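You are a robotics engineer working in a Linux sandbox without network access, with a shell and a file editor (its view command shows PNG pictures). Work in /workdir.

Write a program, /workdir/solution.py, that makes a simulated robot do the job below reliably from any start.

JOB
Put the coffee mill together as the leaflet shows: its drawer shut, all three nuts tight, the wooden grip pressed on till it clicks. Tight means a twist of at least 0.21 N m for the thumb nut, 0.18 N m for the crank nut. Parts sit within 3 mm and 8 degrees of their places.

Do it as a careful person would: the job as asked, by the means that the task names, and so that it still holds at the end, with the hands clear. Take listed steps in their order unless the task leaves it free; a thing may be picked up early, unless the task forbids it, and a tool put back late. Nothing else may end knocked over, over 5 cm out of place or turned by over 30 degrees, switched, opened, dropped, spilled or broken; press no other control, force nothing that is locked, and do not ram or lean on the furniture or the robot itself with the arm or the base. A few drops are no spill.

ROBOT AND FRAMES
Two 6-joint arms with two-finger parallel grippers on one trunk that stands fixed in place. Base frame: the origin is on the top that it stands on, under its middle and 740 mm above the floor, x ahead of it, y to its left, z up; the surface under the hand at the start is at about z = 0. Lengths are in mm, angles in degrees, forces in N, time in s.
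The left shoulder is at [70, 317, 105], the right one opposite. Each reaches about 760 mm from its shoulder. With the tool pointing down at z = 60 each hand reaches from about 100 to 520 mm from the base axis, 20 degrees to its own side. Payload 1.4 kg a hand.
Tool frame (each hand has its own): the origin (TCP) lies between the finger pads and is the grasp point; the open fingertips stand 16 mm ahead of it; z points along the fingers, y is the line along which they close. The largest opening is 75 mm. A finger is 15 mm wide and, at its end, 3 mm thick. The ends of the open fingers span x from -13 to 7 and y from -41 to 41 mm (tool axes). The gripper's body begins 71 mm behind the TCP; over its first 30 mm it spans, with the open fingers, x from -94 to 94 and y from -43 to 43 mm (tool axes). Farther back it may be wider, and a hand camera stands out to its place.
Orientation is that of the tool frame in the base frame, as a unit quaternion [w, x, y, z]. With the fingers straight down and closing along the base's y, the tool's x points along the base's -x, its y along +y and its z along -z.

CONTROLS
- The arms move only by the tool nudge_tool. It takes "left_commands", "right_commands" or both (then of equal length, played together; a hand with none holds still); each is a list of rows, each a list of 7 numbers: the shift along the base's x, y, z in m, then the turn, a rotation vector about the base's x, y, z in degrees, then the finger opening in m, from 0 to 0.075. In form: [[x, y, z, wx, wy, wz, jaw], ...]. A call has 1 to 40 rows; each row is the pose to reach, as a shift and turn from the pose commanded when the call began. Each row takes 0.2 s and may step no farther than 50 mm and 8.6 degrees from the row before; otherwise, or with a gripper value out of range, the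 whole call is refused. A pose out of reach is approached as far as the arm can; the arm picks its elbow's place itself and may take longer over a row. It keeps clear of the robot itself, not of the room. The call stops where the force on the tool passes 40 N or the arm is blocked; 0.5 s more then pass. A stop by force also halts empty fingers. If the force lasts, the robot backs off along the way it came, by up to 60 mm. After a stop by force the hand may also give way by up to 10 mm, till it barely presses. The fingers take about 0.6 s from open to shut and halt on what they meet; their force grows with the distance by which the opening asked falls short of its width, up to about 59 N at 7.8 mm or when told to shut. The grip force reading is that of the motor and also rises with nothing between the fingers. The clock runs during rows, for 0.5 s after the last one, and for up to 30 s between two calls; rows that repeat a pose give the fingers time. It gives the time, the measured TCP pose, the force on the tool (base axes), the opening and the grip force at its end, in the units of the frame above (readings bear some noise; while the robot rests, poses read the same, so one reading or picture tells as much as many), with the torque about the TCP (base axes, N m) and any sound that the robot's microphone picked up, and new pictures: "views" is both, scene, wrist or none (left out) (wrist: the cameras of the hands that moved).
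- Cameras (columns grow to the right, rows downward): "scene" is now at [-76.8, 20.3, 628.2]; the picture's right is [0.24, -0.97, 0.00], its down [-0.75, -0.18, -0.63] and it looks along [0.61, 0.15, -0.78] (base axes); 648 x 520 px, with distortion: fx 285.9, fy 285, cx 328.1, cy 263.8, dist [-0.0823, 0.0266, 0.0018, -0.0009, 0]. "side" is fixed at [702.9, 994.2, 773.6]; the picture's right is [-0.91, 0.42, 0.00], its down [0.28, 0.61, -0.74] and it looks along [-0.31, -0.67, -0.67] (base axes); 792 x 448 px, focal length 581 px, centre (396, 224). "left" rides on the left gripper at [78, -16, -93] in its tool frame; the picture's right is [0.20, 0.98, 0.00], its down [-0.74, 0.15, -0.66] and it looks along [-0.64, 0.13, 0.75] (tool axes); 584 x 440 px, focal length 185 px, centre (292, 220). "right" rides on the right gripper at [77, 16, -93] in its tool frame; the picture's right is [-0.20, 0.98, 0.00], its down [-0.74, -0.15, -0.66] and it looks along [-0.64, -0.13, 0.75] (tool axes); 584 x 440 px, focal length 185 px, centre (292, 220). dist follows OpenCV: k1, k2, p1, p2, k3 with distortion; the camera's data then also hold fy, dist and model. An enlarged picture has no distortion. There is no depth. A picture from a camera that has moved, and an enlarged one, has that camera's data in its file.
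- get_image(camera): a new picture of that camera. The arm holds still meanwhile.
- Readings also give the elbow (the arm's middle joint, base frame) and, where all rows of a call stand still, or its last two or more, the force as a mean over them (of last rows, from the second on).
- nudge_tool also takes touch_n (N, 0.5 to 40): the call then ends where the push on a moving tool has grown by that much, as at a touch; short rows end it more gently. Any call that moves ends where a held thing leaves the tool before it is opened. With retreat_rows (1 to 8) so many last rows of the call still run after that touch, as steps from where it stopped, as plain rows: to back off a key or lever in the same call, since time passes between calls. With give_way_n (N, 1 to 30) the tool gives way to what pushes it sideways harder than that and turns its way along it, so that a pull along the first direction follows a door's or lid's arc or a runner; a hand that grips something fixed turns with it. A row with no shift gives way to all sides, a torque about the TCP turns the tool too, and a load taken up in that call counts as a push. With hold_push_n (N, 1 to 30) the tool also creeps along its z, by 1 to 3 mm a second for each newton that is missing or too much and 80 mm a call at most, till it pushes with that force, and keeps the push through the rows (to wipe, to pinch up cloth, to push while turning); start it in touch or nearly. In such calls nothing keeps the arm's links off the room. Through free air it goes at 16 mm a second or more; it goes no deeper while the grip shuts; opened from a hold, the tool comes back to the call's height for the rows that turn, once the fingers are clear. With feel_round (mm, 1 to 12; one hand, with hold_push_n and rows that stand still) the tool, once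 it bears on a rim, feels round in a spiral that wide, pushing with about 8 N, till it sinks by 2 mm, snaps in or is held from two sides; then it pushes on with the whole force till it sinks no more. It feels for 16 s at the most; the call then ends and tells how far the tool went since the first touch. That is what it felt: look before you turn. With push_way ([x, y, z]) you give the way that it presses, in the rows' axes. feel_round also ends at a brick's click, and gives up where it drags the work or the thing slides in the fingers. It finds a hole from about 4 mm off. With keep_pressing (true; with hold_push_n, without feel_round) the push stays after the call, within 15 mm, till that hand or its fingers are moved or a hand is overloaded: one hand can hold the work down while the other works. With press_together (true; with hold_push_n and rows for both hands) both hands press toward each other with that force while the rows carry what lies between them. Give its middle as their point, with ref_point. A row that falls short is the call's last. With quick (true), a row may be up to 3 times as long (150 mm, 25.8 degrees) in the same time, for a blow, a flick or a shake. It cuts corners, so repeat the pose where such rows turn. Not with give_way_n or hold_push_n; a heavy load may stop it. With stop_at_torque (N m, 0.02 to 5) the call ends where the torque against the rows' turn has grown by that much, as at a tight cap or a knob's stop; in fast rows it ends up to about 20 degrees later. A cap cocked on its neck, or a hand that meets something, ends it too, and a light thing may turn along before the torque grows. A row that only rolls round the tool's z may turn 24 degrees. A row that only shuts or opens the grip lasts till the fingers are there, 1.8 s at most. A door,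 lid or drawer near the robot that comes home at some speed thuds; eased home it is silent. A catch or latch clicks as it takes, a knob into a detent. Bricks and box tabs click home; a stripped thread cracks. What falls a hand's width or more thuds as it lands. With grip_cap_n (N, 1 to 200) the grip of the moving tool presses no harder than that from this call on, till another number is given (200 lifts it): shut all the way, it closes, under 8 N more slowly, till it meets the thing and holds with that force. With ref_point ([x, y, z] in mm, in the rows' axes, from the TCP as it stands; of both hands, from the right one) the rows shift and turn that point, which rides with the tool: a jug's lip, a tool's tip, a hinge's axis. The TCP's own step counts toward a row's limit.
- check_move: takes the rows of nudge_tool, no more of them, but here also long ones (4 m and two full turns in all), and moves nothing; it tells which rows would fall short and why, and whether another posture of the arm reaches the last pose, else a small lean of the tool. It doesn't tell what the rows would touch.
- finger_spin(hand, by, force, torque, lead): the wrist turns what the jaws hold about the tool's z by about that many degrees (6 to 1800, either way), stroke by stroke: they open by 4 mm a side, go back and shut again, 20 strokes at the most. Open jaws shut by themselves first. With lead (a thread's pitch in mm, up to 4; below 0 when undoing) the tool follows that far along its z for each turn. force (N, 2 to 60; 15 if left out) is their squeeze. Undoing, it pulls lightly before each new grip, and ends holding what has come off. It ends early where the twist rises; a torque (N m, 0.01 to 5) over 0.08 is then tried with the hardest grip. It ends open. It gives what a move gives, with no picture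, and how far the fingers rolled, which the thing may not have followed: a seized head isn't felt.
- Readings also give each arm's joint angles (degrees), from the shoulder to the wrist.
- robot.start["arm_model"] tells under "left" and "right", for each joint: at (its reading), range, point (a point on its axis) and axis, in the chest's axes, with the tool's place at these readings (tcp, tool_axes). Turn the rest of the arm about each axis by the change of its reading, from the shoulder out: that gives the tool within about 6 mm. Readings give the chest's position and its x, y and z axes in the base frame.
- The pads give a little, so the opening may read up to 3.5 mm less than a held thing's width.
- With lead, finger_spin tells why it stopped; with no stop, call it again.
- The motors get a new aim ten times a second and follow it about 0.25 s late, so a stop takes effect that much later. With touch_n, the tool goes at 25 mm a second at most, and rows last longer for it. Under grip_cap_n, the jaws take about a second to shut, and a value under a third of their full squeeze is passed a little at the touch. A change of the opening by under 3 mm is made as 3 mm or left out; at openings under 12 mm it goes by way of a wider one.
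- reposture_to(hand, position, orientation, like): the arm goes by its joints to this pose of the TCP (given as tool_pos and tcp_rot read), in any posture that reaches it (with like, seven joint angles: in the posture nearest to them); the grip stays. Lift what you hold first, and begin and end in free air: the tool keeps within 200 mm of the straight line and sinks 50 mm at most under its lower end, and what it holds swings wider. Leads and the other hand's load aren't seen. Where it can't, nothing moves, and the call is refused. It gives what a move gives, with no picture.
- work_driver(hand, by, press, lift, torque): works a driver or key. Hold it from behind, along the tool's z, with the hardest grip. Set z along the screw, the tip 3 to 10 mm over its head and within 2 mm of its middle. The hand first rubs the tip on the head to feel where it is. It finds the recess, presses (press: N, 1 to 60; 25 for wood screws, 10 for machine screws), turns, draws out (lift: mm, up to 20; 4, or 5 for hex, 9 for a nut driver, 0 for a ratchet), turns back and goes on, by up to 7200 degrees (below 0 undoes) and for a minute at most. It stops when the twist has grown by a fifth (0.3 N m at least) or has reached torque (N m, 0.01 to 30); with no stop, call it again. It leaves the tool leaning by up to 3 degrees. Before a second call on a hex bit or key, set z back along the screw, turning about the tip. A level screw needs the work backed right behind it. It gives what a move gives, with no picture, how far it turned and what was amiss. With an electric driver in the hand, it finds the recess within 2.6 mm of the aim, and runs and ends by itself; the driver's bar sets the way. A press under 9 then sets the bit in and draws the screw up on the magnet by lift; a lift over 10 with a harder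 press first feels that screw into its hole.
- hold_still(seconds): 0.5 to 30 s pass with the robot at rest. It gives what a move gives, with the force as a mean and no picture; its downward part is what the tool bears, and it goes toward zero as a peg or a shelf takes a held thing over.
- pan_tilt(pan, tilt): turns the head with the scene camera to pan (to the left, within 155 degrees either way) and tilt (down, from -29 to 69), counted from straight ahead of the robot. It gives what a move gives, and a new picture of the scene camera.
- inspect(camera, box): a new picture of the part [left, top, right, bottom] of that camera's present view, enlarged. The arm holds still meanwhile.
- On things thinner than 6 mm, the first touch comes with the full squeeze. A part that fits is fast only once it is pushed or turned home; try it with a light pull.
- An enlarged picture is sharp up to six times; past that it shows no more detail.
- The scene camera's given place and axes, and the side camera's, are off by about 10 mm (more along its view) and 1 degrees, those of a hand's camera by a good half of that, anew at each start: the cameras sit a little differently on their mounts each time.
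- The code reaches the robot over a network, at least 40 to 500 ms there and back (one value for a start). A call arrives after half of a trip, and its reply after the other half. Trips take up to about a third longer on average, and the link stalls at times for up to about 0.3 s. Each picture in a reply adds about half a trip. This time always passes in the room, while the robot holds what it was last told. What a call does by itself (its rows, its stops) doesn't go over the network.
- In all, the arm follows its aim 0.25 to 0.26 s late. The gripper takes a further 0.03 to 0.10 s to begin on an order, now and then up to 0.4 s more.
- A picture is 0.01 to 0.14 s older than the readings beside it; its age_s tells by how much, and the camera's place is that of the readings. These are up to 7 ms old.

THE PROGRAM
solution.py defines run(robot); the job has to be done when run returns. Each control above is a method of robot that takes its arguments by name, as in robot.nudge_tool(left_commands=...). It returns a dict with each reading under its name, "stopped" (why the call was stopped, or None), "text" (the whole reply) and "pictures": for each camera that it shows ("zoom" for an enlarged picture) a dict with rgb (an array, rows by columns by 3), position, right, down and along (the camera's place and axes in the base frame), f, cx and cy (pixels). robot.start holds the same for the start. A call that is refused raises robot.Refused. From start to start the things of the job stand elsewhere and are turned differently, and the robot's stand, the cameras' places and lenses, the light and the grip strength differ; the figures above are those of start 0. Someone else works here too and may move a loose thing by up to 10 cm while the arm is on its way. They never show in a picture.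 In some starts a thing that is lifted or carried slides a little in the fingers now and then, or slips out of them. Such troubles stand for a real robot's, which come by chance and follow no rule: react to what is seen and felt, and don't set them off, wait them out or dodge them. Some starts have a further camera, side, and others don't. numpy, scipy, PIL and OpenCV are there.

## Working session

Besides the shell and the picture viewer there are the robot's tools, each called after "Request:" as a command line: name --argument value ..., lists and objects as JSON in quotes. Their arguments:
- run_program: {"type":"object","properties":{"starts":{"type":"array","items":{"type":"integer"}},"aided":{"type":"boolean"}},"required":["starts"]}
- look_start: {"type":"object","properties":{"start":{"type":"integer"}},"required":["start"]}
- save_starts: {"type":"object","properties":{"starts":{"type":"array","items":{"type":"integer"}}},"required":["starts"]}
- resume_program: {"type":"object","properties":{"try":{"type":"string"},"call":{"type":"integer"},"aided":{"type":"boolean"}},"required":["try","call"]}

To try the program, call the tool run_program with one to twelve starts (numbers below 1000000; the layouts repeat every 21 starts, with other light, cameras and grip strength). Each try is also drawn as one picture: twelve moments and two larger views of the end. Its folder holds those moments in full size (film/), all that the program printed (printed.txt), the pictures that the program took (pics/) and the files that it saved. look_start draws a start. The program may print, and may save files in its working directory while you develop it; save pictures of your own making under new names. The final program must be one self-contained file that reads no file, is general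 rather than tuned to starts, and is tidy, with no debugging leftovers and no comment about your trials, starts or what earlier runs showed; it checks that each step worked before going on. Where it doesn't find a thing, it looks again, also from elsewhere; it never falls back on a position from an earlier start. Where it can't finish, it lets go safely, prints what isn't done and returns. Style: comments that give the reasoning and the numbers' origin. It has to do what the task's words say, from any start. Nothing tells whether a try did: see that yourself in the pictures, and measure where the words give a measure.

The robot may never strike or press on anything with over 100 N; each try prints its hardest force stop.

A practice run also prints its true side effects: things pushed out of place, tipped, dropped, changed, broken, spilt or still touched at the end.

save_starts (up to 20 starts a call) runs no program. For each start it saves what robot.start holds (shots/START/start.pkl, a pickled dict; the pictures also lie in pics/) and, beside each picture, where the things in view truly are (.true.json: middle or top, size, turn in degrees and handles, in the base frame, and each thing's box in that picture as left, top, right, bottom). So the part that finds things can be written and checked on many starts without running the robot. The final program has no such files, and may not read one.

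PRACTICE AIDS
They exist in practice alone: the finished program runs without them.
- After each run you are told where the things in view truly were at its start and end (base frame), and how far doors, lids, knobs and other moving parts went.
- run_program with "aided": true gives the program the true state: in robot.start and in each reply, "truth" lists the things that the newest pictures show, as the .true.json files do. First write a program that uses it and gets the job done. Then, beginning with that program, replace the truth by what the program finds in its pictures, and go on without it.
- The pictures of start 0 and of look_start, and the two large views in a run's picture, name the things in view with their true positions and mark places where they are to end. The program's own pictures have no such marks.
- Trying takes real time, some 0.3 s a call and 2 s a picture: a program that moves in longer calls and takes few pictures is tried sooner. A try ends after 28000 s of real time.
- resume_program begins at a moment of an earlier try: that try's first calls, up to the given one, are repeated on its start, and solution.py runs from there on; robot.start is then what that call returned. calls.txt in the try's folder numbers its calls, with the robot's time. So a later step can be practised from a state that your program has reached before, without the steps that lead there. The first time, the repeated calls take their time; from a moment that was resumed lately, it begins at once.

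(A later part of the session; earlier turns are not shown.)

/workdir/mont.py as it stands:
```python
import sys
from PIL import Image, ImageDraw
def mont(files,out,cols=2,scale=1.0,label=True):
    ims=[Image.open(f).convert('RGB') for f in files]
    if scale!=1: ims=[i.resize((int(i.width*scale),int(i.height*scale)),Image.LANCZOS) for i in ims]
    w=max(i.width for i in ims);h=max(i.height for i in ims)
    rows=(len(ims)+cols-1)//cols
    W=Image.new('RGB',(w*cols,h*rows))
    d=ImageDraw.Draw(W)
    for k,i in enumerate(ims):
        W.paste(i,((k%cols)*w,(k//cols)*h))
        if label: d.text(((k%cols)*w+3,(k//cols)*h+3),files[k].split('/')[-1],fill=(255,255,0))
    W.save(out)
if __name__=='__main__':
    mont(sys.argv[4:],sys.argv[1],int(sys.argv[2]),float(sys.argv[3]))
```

View /workdir/tmp/a.png

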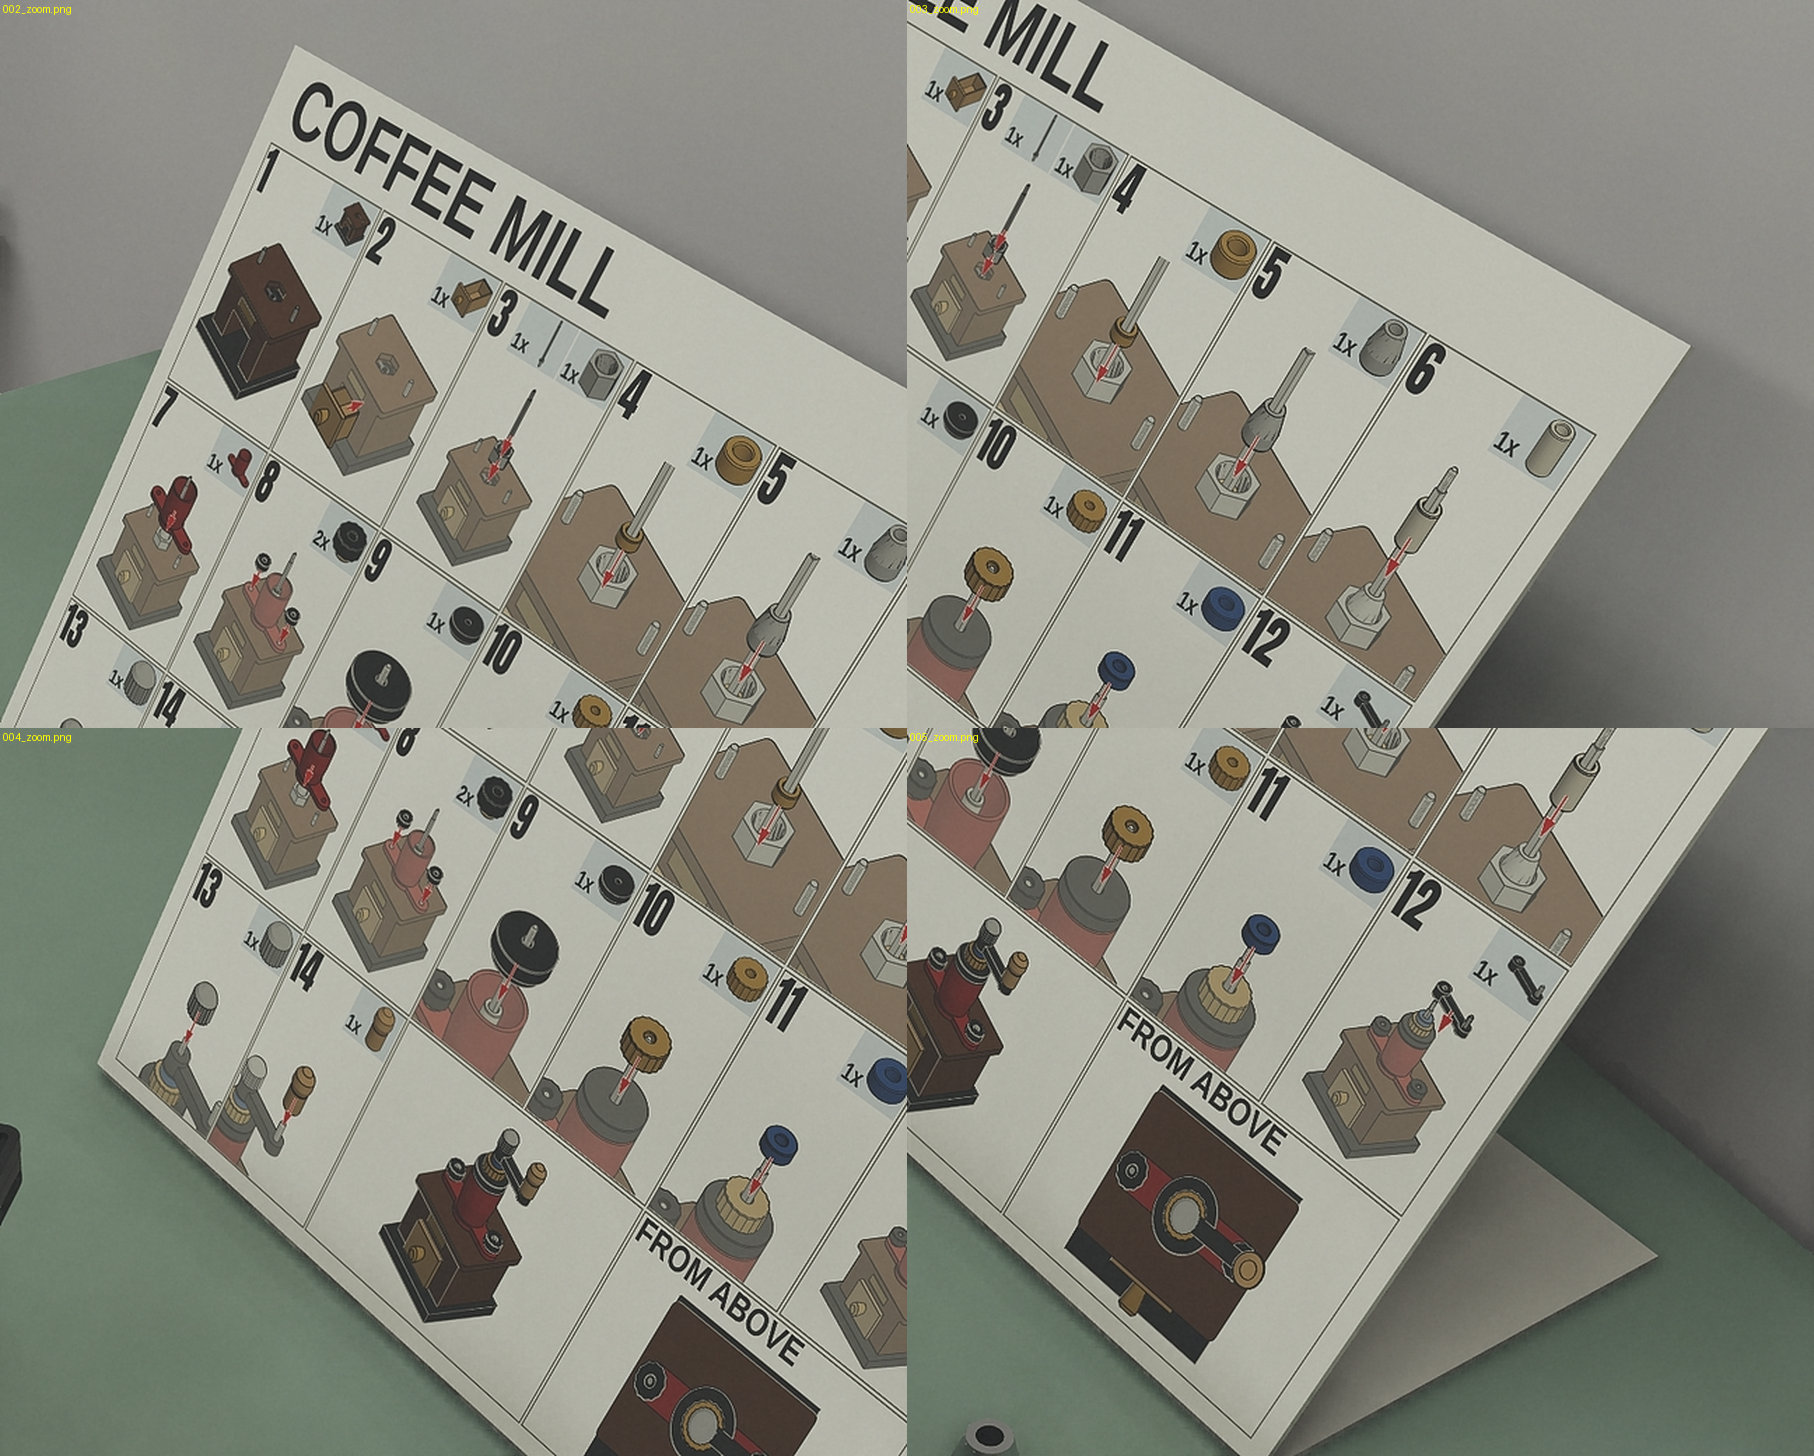

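View /workdir/tmp/b.png

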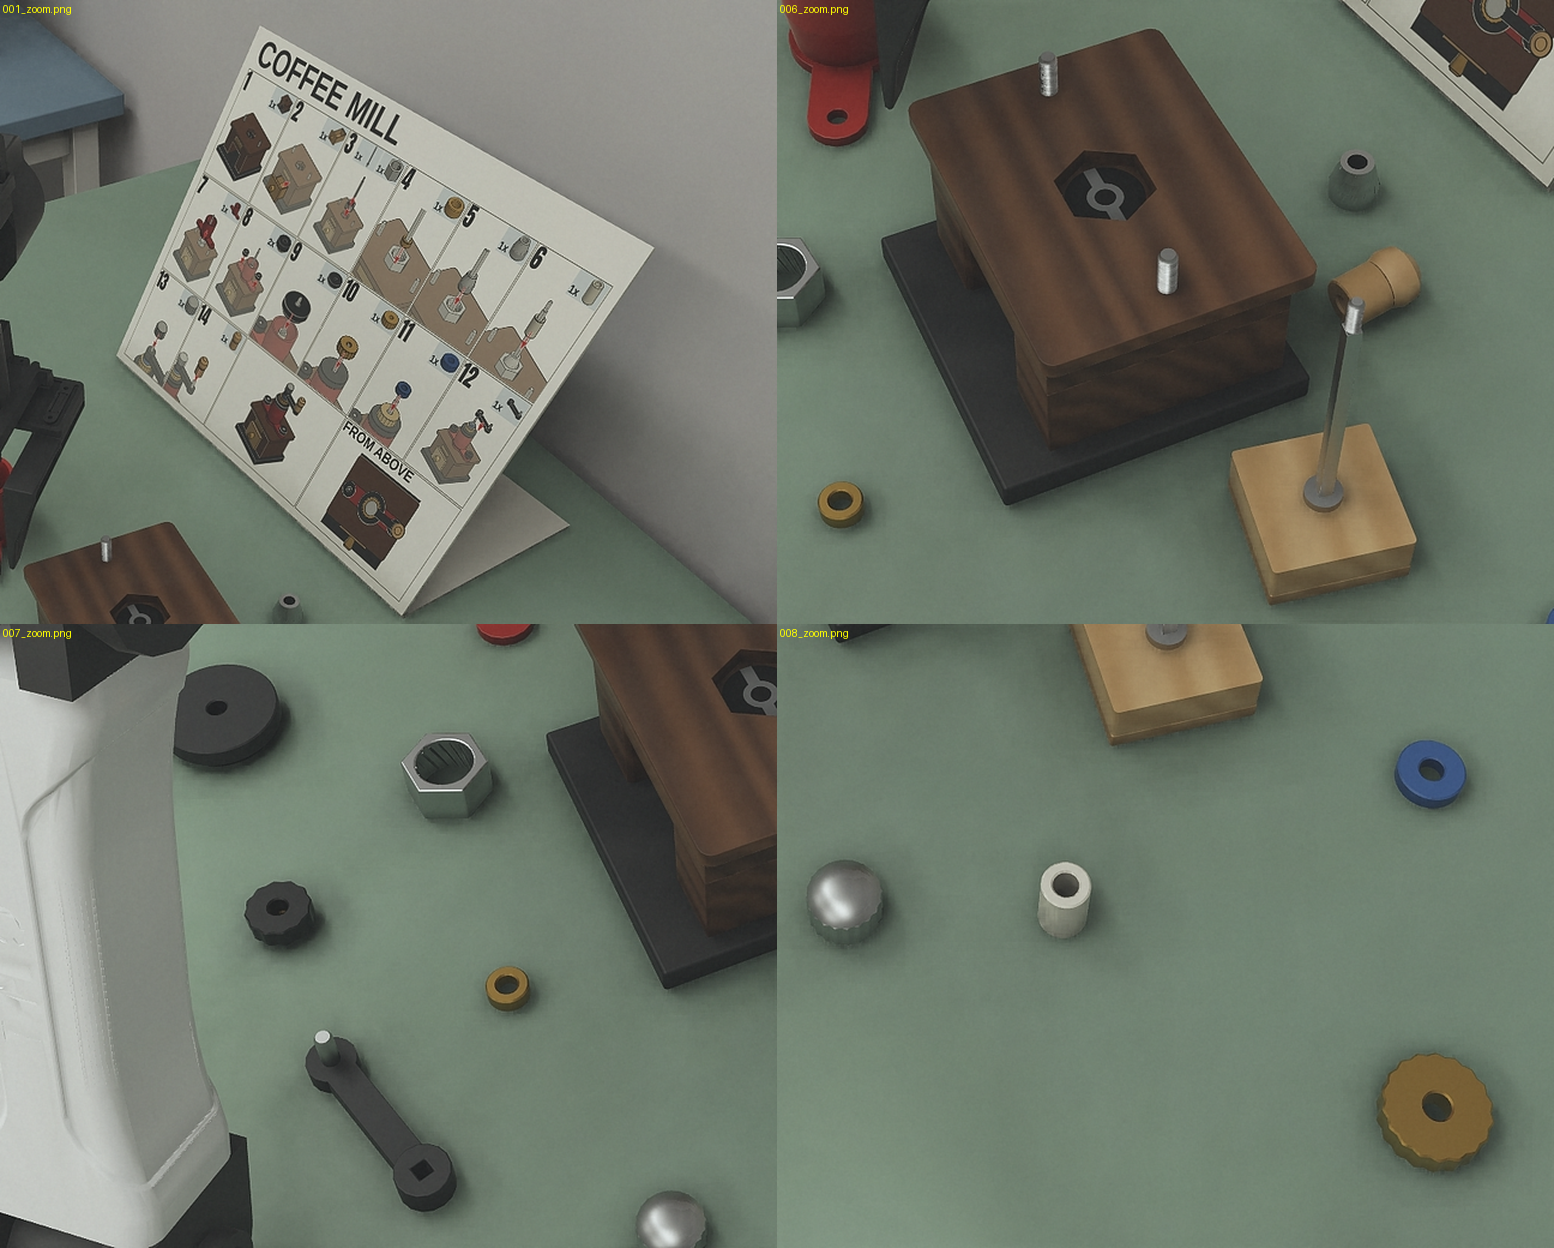

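```bash
cd /workdir; cat > tmp/lay.py <<'EOF'
import json,glob,pickle,numpy as np
from collections import defaultdict
S=defaultdict(set)
for s in range(20):
    th={}
    for f in glob.glob(f'shots/{s}/pics/*.true.json'):
        for t in json.load(open(f))['things']:
            th[(t['name'],tuple(t['centre']))]=t
    d=pickle.load(open(f'shots/{s}/start.pkl','rb'))
    for t in th.values(): S[t['name']].add((tuple(t['size']),t['tilt'],tuple(t['foot_top_z']),tuple(k for k in t if k not in('name','centre','size','yaw','tilt','foot_top_z','box'))))
    g=lambda n:[ (t['centre'][:2],t['yaw']) for t in th.values() if t['name']==n]
    print(s,len(th),'case',g('mill case'),'drawer',g('grounds drawer'),'L',d['left_tool_pos'],'R',d['right_tool_pos'],d['head pan, tilt'],round(d['pictures']['scene']['f']),round(d['pictures']['left']['f']),d['pictures']['left']['rgb'].shape,d['pictures']['scene']['rgb'].shape,list(d['pictures']), d['chest position'])
for k,v in S.items(): print(k,v)
EOF
python3 tmp/lay.py
```

```text
0 16 case [([239.0, 362.0], 117.0)] drawer [([466.0, 395.0], 44.0)] L [158.3, 539.8, 132.1] R [389.0, -219.0, 130.9] [13.7, 50.9] 286 185 (440, 584, 3) (520, 648, 3) ['scene', 'right', 'left', 'side'] [-0.0, -0.1, 105.1]
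1 16 case [([428.0, 193.0], -46.0)] drawer [([436.0, 442.0], -102.0)] L [399.8, 296.5, 111.0] R [388.5, -219.9, 131.0] [26.6, 46.8] 324 185 (440, 584, 3) (520, 648, 3) ['scene', 'right', 'left', 'side'] [0.1, -0.0, 104.8]
2 16 case [([402.0, 71.0], -177.0)] drawer [([702.0, 110.0], -66.0)] L [398.0, 297.6, 131.5] R [293.2, -376.3, 130.6] [24.6, 49.0] 275 185 (440, 584, 3) (520, 648, 3) ['scene', 'right', 'left', 'side'] [0.0, 0.2, 105.1]
3 16 case [([332.0, 210.0], -91.0)] drawer [([231.0, 570.0], 83.0)] L [399.0, 297.5, 131.5] R [399.1, -297.9, 130.6] [33.1, 65.3] 267 185 (440, 584, 3) (520, 648, 3) ['scene', 'right', 'left', 'side'] [0.1, -0.0, 104.9]
4 16 case [([394.0, -4.0], 174.0)] drawer [([543.0, 97.0], -179.0)] L [398.2, 297.6, 131.4] R [388.8, -219.3, 131.1] [-5.7, 54.5] 362 185 (440, 584, 3) (520, 648, 3) ['scene', 'right', 'left', 'side'] [0.1, -0.0, 105.0]
5 16 case [([495.0, -50.0], 180.0)] drawer [([667.0, 10.0], 104.0)] L [399.0, 297.7, 124.6] R [388.3, -219.7, 130.9] [10.6, 55.2] 282 185 (440, 584, 3) (520, 648, 3) ['scene', 'right', 'left', 'side'] [0.1, -0.2, 105.1]
6 16 case [([428.0, -22.0], 177.0)] drawer [([463.0, 232.0], 59.0)] L [398.0, 298.1, 134.7] R [386.9, -220.1, 131.0] [17.1, 58.1] 303 185 (440, 584, 3) (520, 648, 3) ['scene', 'right', 'left', 'side'] [0.1, -0.1, 105.0]
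7 16 case [([395.0, 175.0], -140.0)] drawer [([643.0, 490.0], 24.0)] L [397.1, 297.6, 131.9] R [398.4, -297.9, 130.7] [16.2, 54.4] 368 185 (440, 584, 3) (520, 648, 3) ['scene', 'right', 'left', 'side'] [-0.1, -0.0, 105.0]
8 16 case [([365.0, 121.0], 21.0)] drawer [([501.0, 230.0], -141.0)] L [398.6, 297.8, 123.3] R [397.9, -297.7, 130.8] [9.5, 55.9] 340 185 (440, 584, 3) (520, 648, 3) ['scene', 'right', 'left', 'side'] [-0.0, 0.1, 104.9]
9 16 case [([344.0, 211.0], -92.0)] drawer [([435.0, 556.0], 119.0)] L [398.6, 297.5, 128.7] R [399.1, -297.9, 131.0] [24.7, 61.5] 281 185 (440, 584, 3) (520, 648, 3) ['scene', 'right', 'left', 'side'] [-0.0, 0.3, 105.0]
10 16 case [([331.0, 238.0], -151.0)] drawer [([452.0, 366.0], -120.0)] L [398.2, 298.0, 131.7] R [388.8, -219.3, 130.7] [13.8, 53.5] 330 185 (440, 584, 3) (520, 648, 3) ['scene', 'right', 'left', 'side'] [-0.1, 0.1, 105.0]
11 16 case [([457.0, 186.0], -133.0)] drawer [([521.0, 329.0], -143.0)] L [398.1, 298.2, 135.1] R [398.6, -297.9, 130.9] [11.2, 60.9] 331 185 (440, 584, 3) (520, 648, 3) ['scene', 'right', 'left', 'side'] [-0.1, -0.1, 105.1]
12 16 case [([429.0, 130.0], 91.0)] drawer [([190.0, 404.0], -150.0)] L [398.6, 297.8, 128.8] R [398.8, -298.1, 130.7] [12.5, 63.2] 281 185 (440, 584, 3) (520, 648, 3) ['scene', 'right', 'left', 'side'] [0.3, 0.2, 105.0]
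13 16 case [([348.0, 288.0], -135.0)] drawer [([540.0, 315.0], -132.0)] L [398.4, 297.7, 133.9] R [387.8, -219.9, 130.9] [33.9, 59.8] 293 185 (440, 584, 3) (520, 648, 3) ['scene', 'right', 'left', 'side'] [0.1, -0.0, 105.0]
14 16 case [([461.0, -56.0], -174.0)] drawer [([610.0, -14.0], 175.0)] L [399.0, 297.9, 132.7] R [387.2, -219.7, 131.5] [-6.3, 57.3] 366 185 (440, 584, 3) (520, 648, 3) ['scene', 'right', 'left', 'side'] [-0.0, -0.0, 105.1]
15 16 case [([375.0, -270.0], 50.0)] drawer [([521.0, -329.0], 146.0)] L [398.6, 297.8, 131.4] R [398.6, -298.3, 130.9] [-28.8, 60.0] 358 185 (440, 584, 3) (520, 648, 3) ['scene', 'right', 'left', 'side'] [-0.1, 0.1, 105.0]
16 16 case [([472.0, 189.0], -138.0)] drawer [([471.0, 436.0], 65.0)] L [398.9, 297.9, 130.9] R [399.3, -298.1, 130.5] [28.3, 60.7] 284 185 (440, 584, 3) (520, 648, 3) ['scene', 'right', 'left', 'side'] [0.0, 0.1, 105.0]
17 16 case [([383.0, 112.0], -135.0)] drawer [([315.0, 375.0], -156.0)] L [398.8, 297.8, 120.1] R [397.1, -297.9, 131.3] [14.8, 62.0] 313 185 (440, 584, 3) (520, 648, 3) ['scene', 'right', 'left', 'side'] [0.0, -0.1, 105.0]
18 16 case [([513.0, -77.0], -6.0)] drawer [([697.0, 10.0], -146.0)] L [396.7, 297.7, 132.4] R [398.4, -298.3, 130.9] [-6.8, 60.6] 267 185 (440, 584, 3) (520, 648, 3) ['scene', 'right', 'left', 'side'] [-0.1, -0.1, 105.3]
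19 16 case [([457.0, -55.0], -178.0)] drawer [([594.0, -28.0], -180.0)] L [398.6, 297.5, 127.1] R [389.9, -218.7, 130.4] [1.0, 57.2] 331 185 (440, 584, 3) (520, 648, 3) ['scene', 'right', 'left', 'side'] [-0.0, 0.2, 105.1]
mill case {((156.0, 144.0, 109.0), 0, (0.0, 109.0), ())}
grounds drawer {((70.0, 125.0, 44.0), 0, (0.0, 44.0), ())}
outer burr {((42.0, 36.0, 21.0), 0, (0.0, 21.0), ())}
steel spindle {((16.0, 16.0, 141.0), 0, (10.0, 151.0), ())}
thrust washer {((19.0, 19.0, 8.0), 0, (0.0, 8.0), ())}
cone burr {((24.0, 24.0, 22.0), 0, (0.0, 22.0), ())}
spindle sleeve {((18.0, 18.0, 27.0), 0, (0.0, 27.0), ())}
red hopper {((150.0, 58.0, 58.0), 0, (0.0, 59.0), ())}
hopper cover {((58.0, 58.0, 16.0), 0, (0.0, 16.0), ())}
notched grind ring {((38.0, 38.0, 12.0), 0, (0.0, 12.0), ())}
lock ring {((26.0, 26.0, 8.0), 0, (0.0, 8.0), ())}
crank arm {((93.0, 24.0, 28.0), 0, (0.0, 28.0), ())}
thumb nut {((30.0, 30.0, 15.0), 0, (0.0, 15.0), ())}
crank nut {((28.0, 28.0, 20.0), 0, (0.0, 20.0), ())}
wooden crank grip {((28.0, 28.0, 38.0), 86, (-2.0, 29.0), ())}
```

```bash
cd /workdir; python3 -c "import matplotlib" ; python3 -c "import torch"; python3 -c "import sklearn"; python3 -c "import numba"; which gcc g++; pip list 2>/dev/null; cat > tmp/lay2.py <<'EOF'
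import json,glob,pickle,numpy as np,cv2
W=np.full((4*480,5*400,3),255,np.uint8)
ab={'mill case':'','grounds drawer':'','outer burr':'ob','steel spindle':'sp','thrust washer':'w','cone burr':'cb','spindle sleeve':'sl','red hopper':'','hopper cover':'cov','notched grind ring':'gr','lock ring':'lr','crank arm':'','thumb nut':'tn','crank nut':'cn','wooden crank grip':'G'}
for s in range(20):
    th={}
    for f in glob.glob(f'shots/{s}/pics/*.true.json'):
        for t in json.load(open(f))['things']:
            th[(t['name'],tuple(t['centre']))]=t
    ox,oy=(s%5)*400,(s//5)*480
    im=np.full((480,400,3),255,np.uint8)
    k=0.3
    P=lambda x,y:(int(200-y*k),int(400-x*k*1.0))
    for y in(300,-300):
        cv2.circle(im,P(60,y),8,(0,0,0),-1); cv2.circle(im,P(60,y),int(520*k),(200,200,200),1)
    cv2.circle(im,P(0,0),5,(0,0,0),-1)
    for t in th.values():
        c=np.array(t['centre'][:2]);a=np.radians(t['yaw']);R=np.array([[np.cos(a),-np.sin(a)],[np.sin(a),np.cos(a)]])
        sx,sy=t['size'][:2]
        if t['name']=='steel spindle': sx=sy=60
        q=[P(*(c+R@np.array([u*sx/2,v*sy/2]))) for u,v in((1,1),(1,-1),(-1,-1),(-1,1))]
        col=(0,0,255) if 'hopper'==t['name'][4:] else (0,120,200) if 'drawer' in t['name'] else (0,0,0)
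        cv2.polylines(im,[np.array(q)],True,col,1)
        if t['name'] in('mill case','grounds drawer'):
            cv2.line(im,P(*c),P(*(c+R@np.array([0,-sy*0.8]))),(255,0,0),2)
        cv2.putText(im,ab[t['name']],P(*c),0,0.4,(255,0,0),1)
    cv2.putText(im,str(s),(10,170),0,0.8,(0,0,0),2)
    W[oy:oy+480,ox:ox+400]=im
W=np.vstack([W[r*480+140:r*480+420] for r in range(4)])
cv2.imwrite('tmp/a.png',W)
EOF
python3 tmp/lay2.py
```

```text
Traceback (most recent call last):
  File "<string>", line 1, in <module>
    import matplotlib
ModuleNotFoundError: No module named 'matplotlib'
Traceback (most recent call last):
  File "<string>", line 1, in <module>
    import torch
ModuleNotFoundError: No module named 'torch'
Traceback (most recent call last):
  File "<string>", line 1, in <module>
    import sklearn
ModuleNotFoundError: No module named 'sklearn'
Traceback (most recent call last):
  File "<string>", line 1, in <module>
    import numba
ModuleNotFoundError: No module named 'numba'
which: no gcc in (/usr/local/sbin:/usr/local/bin:/usr/sbin:/usr/bin:/sbin:/bin)
which: no g++ in (/usr/local/sbin:/usr/local/bin:/usr/sbin:/usr/bin:/sbin:/bin)
```

View /workdir/tmp/a.png

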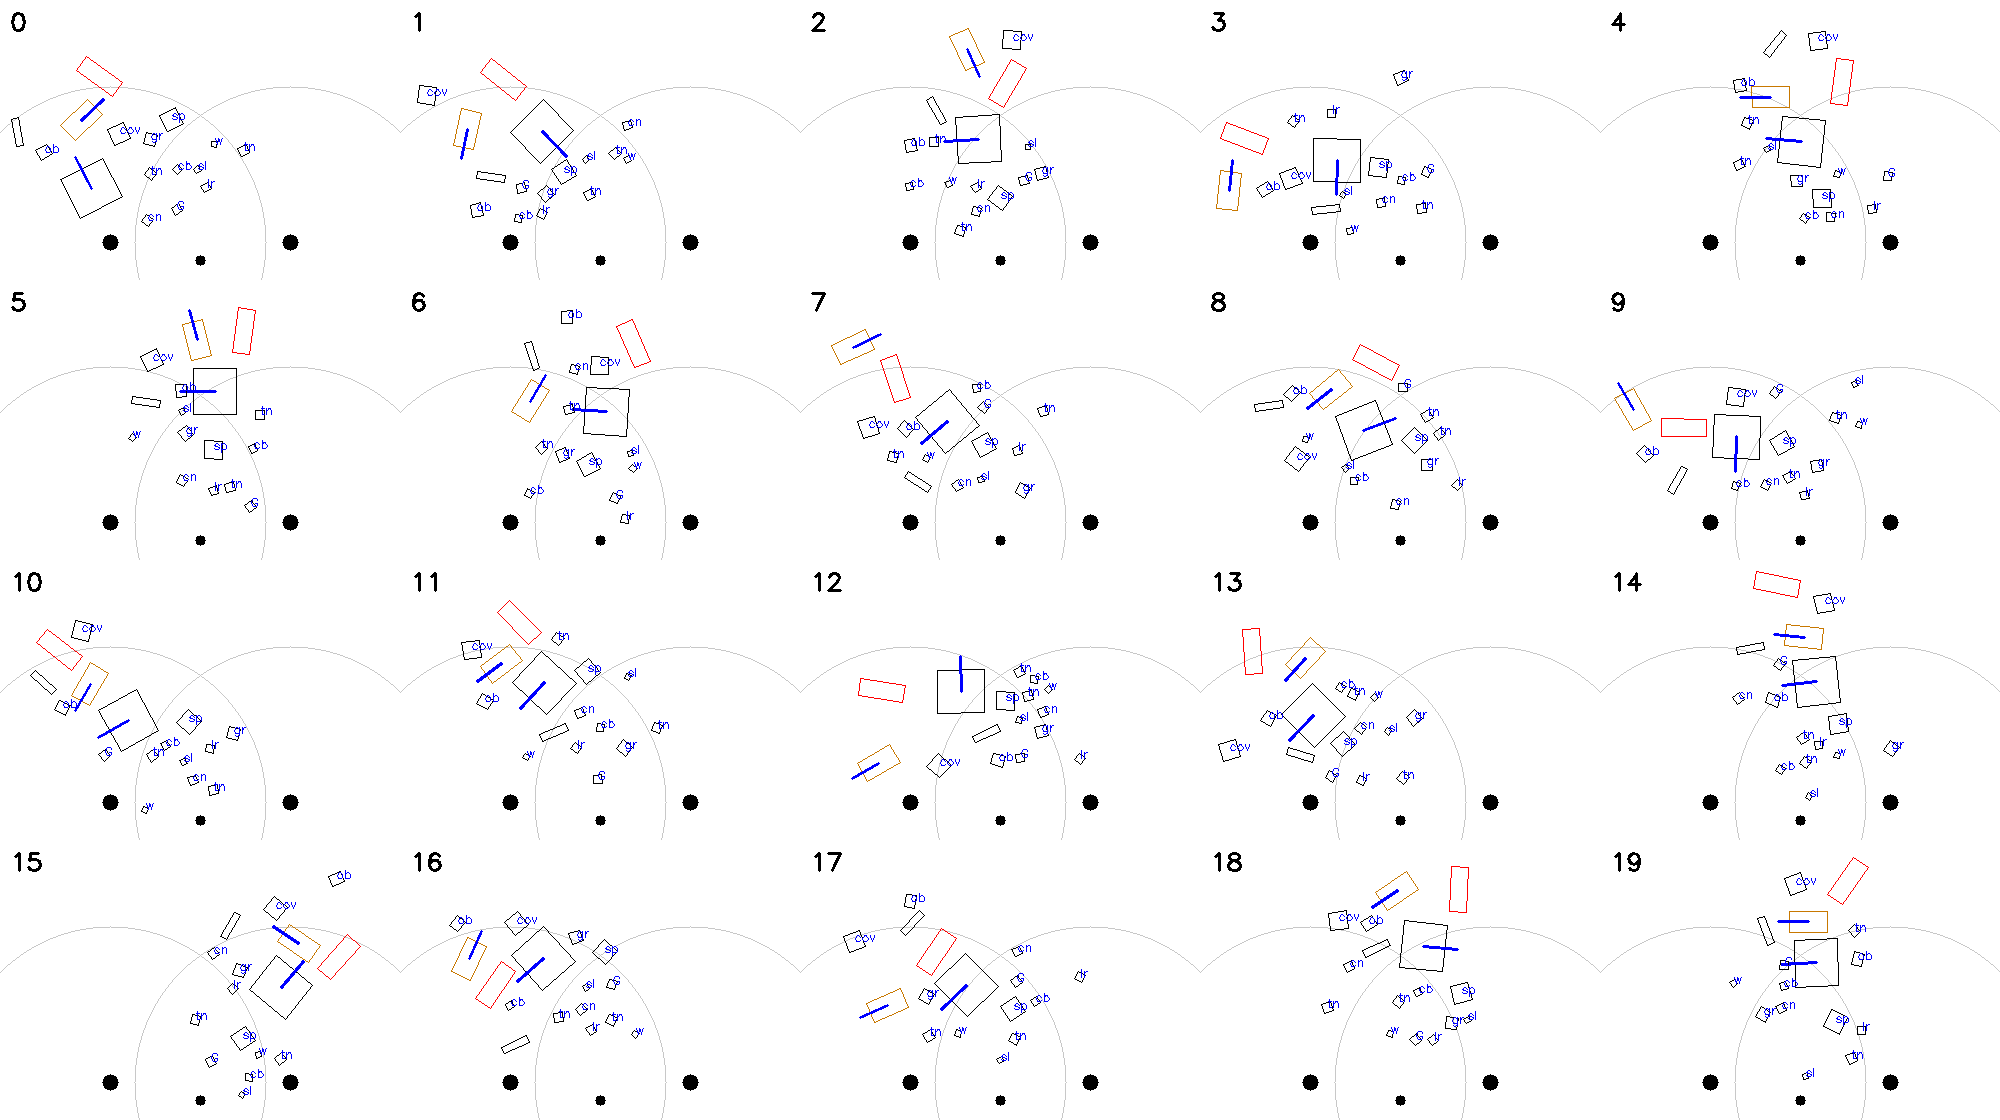

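```bash
cd /workdir; cat > tmp/lay3.py <<'EOF'
import json,glob,pickle,numpy as np
ab={'mill case':'CASE','grounds drawer':'dr','outer burr':'ob','steel spindle':'sp','thrust washer':'w','cone burr':'cb','spindle sleeve':'sl','red hopper':'hop','hopper cover':'cov','notched grind ring':'gr','lock ring':'lr','crank arm':'crk','thumb nut':'tn','crank nut':'cn','wooden crank grip':'G'}
L={}
for s in range(20):
    th={}
    for f in glob.glob(f'shots/{s}/pics/*.true.json'):
        for t in json.load(open(f))['things']:
            th[(t['name'],tuple(t['centre']))]=t
    L[s]=list(th.values())
    out=[]
    for t in th.values():
        c=np.array(t['centre'][:2]);dl=np.linalg.norm(c-[60,300]);dr=np.linalg.norm(c-[60,-300])
        if t['name']=='mill case': print(s,'case L%d R%d'%(dl,dr),end=' ')
        elif min(dl,dr)>490 or min(dl,dr)<170: out.append('%s L%d R%d'%(ab[t['name']],dl,dr))
    print(out)
json.dump(L,open('layouts.json','w'))
EOF
python3 tmp/lay3.py
cat > solution.py <<'EOF'
import time, os, numpy as np
def run(robot):
    print(os.getcwd(), os.listdir('.'), os.cpu_count())
    t=time.time()
    # right hand: bring it in front of the head camera and turn it side-on
    rows=[[-0.08*k/12,0.1*k/12,0.02*k/12,0,0,-90*k/12,0.075] for k in range(1,13)]
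    r=robot.nudge_tool(right_commands=rows); print(r['text'],time.time()-t)
    r=robot.pan_tilt(pan=-25,tilt=45); print(time.time()-t)
    r=robot.inspect(camera='scene',box=[200,120,450,340]); print(time.time()-t)
    r=robot.inspect(camera='right',box=[140,120,500,440]); print(time.time()-t)
    r=robot.nudge_tool(right_commands=[[0,0,0,0,0,0,0.0]]*4); print(r['text'],time.time()-t)
    r=robot.inspect(camera='scene',box=[200,120,450,340]); print(time.time()-t)
    r=robot.inspect(camera='right',box=[140,120,500,440]); print(time.time()-t)
    r=robot.get_image(camera='side'); print(time.time()-t)
    p=r['pictures']['side']; d=np.array(r.get('right_tool_pos',[320,-200,150]))+[0,0,80]-p['position']
    u=p['cx']+p['f']*(d@p['right'])/(d@p['along']); v=p['cy']+p['f']*(d@p['down'])/(d@p['along']); print(u,v)
    r=robot.inspect(camera='side',box=[u-90,max(0,v-60),u+90,max(0,v-60)+120]); print(time.time()-t)
EOF
```

```text
0 case L189 R685 ['hop L553 R841', 'cn L143 R480']
1 case L383 R615 ['ob L153 R718', 'cb L82 R577', 'hop L542 R825', 'cov L562 R1004', 'lr L141 R502']
2 case L411 R504 ['dr L669 R761', 'hop L620 R596', 'cov L754 R721']
3 case L286 R578 ['w L138 R467', 'gr L626 R623', 'crk L120 R556']
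4 case L451 R446 ['dr L523 R625', 'ob L531 R722', 'hop L691 R557', 'cov L761 R712', 'lr L551 R125', 'crk L694 R763']
5 case L558 R501 ['dr L672 R681', 'ob L498 R568', 'hop L777 R654', 'cov L556 R708', 'G L470 R141']
6 case L488 R461 ['ob L707 R795', 'cb L113 R544', 'hop L722 R623', 'cov L600 R601', 'crk L558 R763', 'cn L551 R637']
7 case L357 R581 ['dr L613 R981', 'cb L498 R583', 'crk L136 R589']
8 case L353 R519 ['hop L575 R653', 'lr L506 R164', 'G L544 R533']
9 case L297 R584 ['cb L147 R527']
10 case L278 R602 ['w L119 R483', 'hop L534 R920', 'cov L577 R898', 'G L157 R637']
11 case L413 R627 ['sp L505 R553', 'w L159 R565', 'hop L598 R825', 'cov L522 R887', 'tn L565 R699']
12 case L406 R566 ['dr L166 R715', 'cov L155 R517', 'lr L584 R147', 'tn L567 R493']
13 case L288 R654 ['hop L537 R936', 'crk L160 R651', 'G L110 R536']
14 case L536 R469 ['dr L633 R619', 'hop L758 R816', 'cov L763 R697', 'crk L528 R690', 'G L512 R588']
15 case L651 R316 ['ob L1013 R694', 'w L503 R138', 'cb L464 R136', 'sl L442 R165', 'cov L799 R579', 'crk L656 R556', 'tn L573 R83', 'cn L551 R498']
16 case L426 R639 ['ob L556 R937', 'sp L536 R517', 'cov L529 R784', 'gr L529 R613', 'crk L125 R594']
17 case L373 R523 ['ob L603 R849', 'cov L504 R915', 'crk L530 R794', 'tn L166 R557', 'cn L563 R497']
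18 case L589 R504 ['dr L699 R708', 'ob L564 R665', 'hop L811 R650', 'cov L546 R737', 'crk L497 R585']
19 case L532 R466 ['dr L626 R599', 'hop L812 R684', 'cov L718 R731', 'crk L537 R651', 'tn L478 R150', 'tn L696 R516']
```

Request:
run_program --starts '[7]' --aided true

```text
start 7: the program ran to its end; ended at 8 s after 9 calls; force stops 0; side effects: none; picture: runs/003_start7/film.png
truly, at the start (base frame, mm): mill case middle [395.0, 175.0, 55.0], turned -140.0 degrees; grounds drawer middle [643.0, 490.0, 22.0], turned 24.0 degrees; outer burr middle [370.0, 315.0, 11.0], turned -133.0 degrees; steel spindle middle [317.0, 53.0, 81.0], turned -150.0 degrees; thrust washer middle [271.0, 246.0, 4.0], turned -33.0 degrees; cone burr middle [506.0, 77.0, 11.0], turned -84.0 degrees; spindle sleeve middle [202.0, 64.0, 14.0], turned -77.0 degrees; red hopper middle [537.0, 348.0, 29.0], turned -162.0 degrees; hopper cover middle [375.0, 437.0, 8.0], turned -72.0 degrees; notched grind ring middle [165.0, -76.0, 6.0], turned -120.0 degrees; lock ring middle [297.0, -57.0, 4.0], turned -68.0 degrees; crank arm middle [194.0, 274.0, 14.0], turned 57.0 degrees; thumb nut middle [429.0, -144.0, 8.0], turned 15.0 degrees; thumb nut middle [276.0, 357.0, 8.0], turned 168.0 degrees; crank nut middle [181.0, 142.0, 10.0], turned -148.0 degrees; wooden crank grip middle [442.0, 54.0, 13.0], turned 138.0 degrees
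truly, at the end (base frame, mm): mill case middle [395.0, 175.0, 55.0], turned -140.0 degrees; grounds drawer middle [643.0, 490.0, 22.0], turned 24.0 degrees; outer burr middle [370.0, 315.0, 11.0], turned -133.0 degrees; steel spindle middle [317.0, 53.0, 81.0], turned -150.0 degrees; thrust washer middle [271.0, 246.0, 4.0], turned -33.0 degrees; cone burr middle [506.0, 77.0, 11.0], turned -84.0 degrees; spindle sleeve middle [202.0, 64.0, 14.0], turned -77.0 degrees; red hopper middle [537.0, 348.0, 29.0], turned -162.0 degrees; hopper cover middle [375.0, 437.0, 8.0], turned -72.0 degrees; notched grind ring middle [165.0, -76.0, 6.0], turned -120.0 degrees; lock ring middle [297.0, -57.0, 4.0], turned -68.0 degrees; crank arm middle [194.0, 274.0, 14.0], turned 57.0 degrees; thumb nut middle [429.0, -144.0, 8.0], turned 15.0 degrees; thumb nut middle [276.0, 357.0, 8.0], turned 168.0 degrees; crank nut middle [181.0, 142.0, 10.0], turned -148.0 degrees; wooden crank grip middle [442.0, 54.0, 13.0], turned 138.0 degrees
/workdir/runs/003_start7 ['.link', 'solution.py', 'printed.txt', 'pics'] 2
clock: 3.0
left_tool_pos: [397.1, 297.4, 131.9]
left_tcp_rot: [-0.002, -0.001, 1.0, -0.002]
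left_force: [0.1, 0.1, 0.0]
left_torque: [-0.02, -0.03, -0.03]
left_finger_gap: 75.0
left_grasp_force: 0.0
left_joint angles: [0.3, 25.0, 0.0, 72.5, 82.8, 89.8, 0.4]
left_elbow: [191.0, 299.1, 343.9]
right_tool_pos: [318.6, -197.3, 151.0]
right_tcp_rot: [0.002, 0.707, 0.707, 0.001]
right_force: [2.9, 0.7, 2.8]
right_torque: [-0.04, 0.05, 0.07]
right_finger_gap: 75.0
right_grasp_force: 0.1
right_joint angles: [12.9, -1.5, 0.0, 100.1, 81.1, 90.1, 102.9]
right_elbow: [73.1, -297.0, 369.0]
right joints allow a turn about the tool's z of: [10.0, -230.0]
chest position: [-0.1, -0.0, 105.0]
chest axes: [[1.0, 0.0, 0.0], [0.0, 1.0, 0.0], [0.0, 0.0, 1.0]]
head pan, tilt: [16.2, 54.4] 1.8487181663513184
3.7836132049560547
4.800476312637329
5.669870853424072
clock: 7.2
left_tool_pos: [397.1, 297.4, 131.9]
left_tcp_rot: [-0.002, -0.001, 1.0, -0.002]
left_force: [0.2, -0.5, 0.1]
left_mean force: [0.03, -0.23, 0.09]
left_torque: [0.0, 0.01, -0.01]
left_finger_gap: 75.0
left_grasp_force: 0.2
left_joint angles: [0.3, 25.0, 0.0, 72.5, 82.8, 89.8, 0.4]
left_elbow: [191.0, 299.1, 343.9]
right_tool_pos: [318.5, -197.7, 151.4]
right_tcp_rot: [0.002, 0.707, 0.707, 0.001]
right_force: [1.5, -0.7, -0.2]
right_mean force: [0.52, 0.07, 0.26]
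right_torque: [-0.04, 0.01, 0.0]
right_finger_gap: 0.0
right_grasp_force: 41.3
right_joint angles: [12.8, -1.5, 0.0, 100.0, 81.3, 90.1, 102.8]
right_elbow: [73.1, -297.0, 369.0]
right joints allow a turn about the tool's z of: [10.0, -230.0]
chest position: [-0.1, -0.0, 105.0]
chest axes: [[1.0, 0.0, 0.0], [0.0, 1.0, 0.0], [0.0, 0.0, 1.0]]
head pan, tilt: [-25.0, 45.0] 7.003710031509399
7.961287498474121
8.64423656463623
9.444436073303223
583.1047164555474 247.238319445431
10.291780948638916
```

```bash
cd /workdir; ls runs/003_start7/pics/*.png; python3 mont.py tmp/a.png 3 1 runs/003_start7/pics/00[1-9]*.png
```

```text
runs/003_start7/pics/000_left.png
runs/003_start7/pics/000_right.png
runs/003_start7/pics/000_scene.png
runs/003_start7/pics/000_side.png
runs/003_start7/pics/002_scene.png
runs/003_start7/pics/003_zoom.png
runs/003_start7/pics/004_zoom.png
runs/003_start7/pics/006_zoom.png
runs/003_start7/pics/007_zoom.png
runs/003_start7/pics/008_side.png
runs/003_start7/pics/009_zoom.png
```

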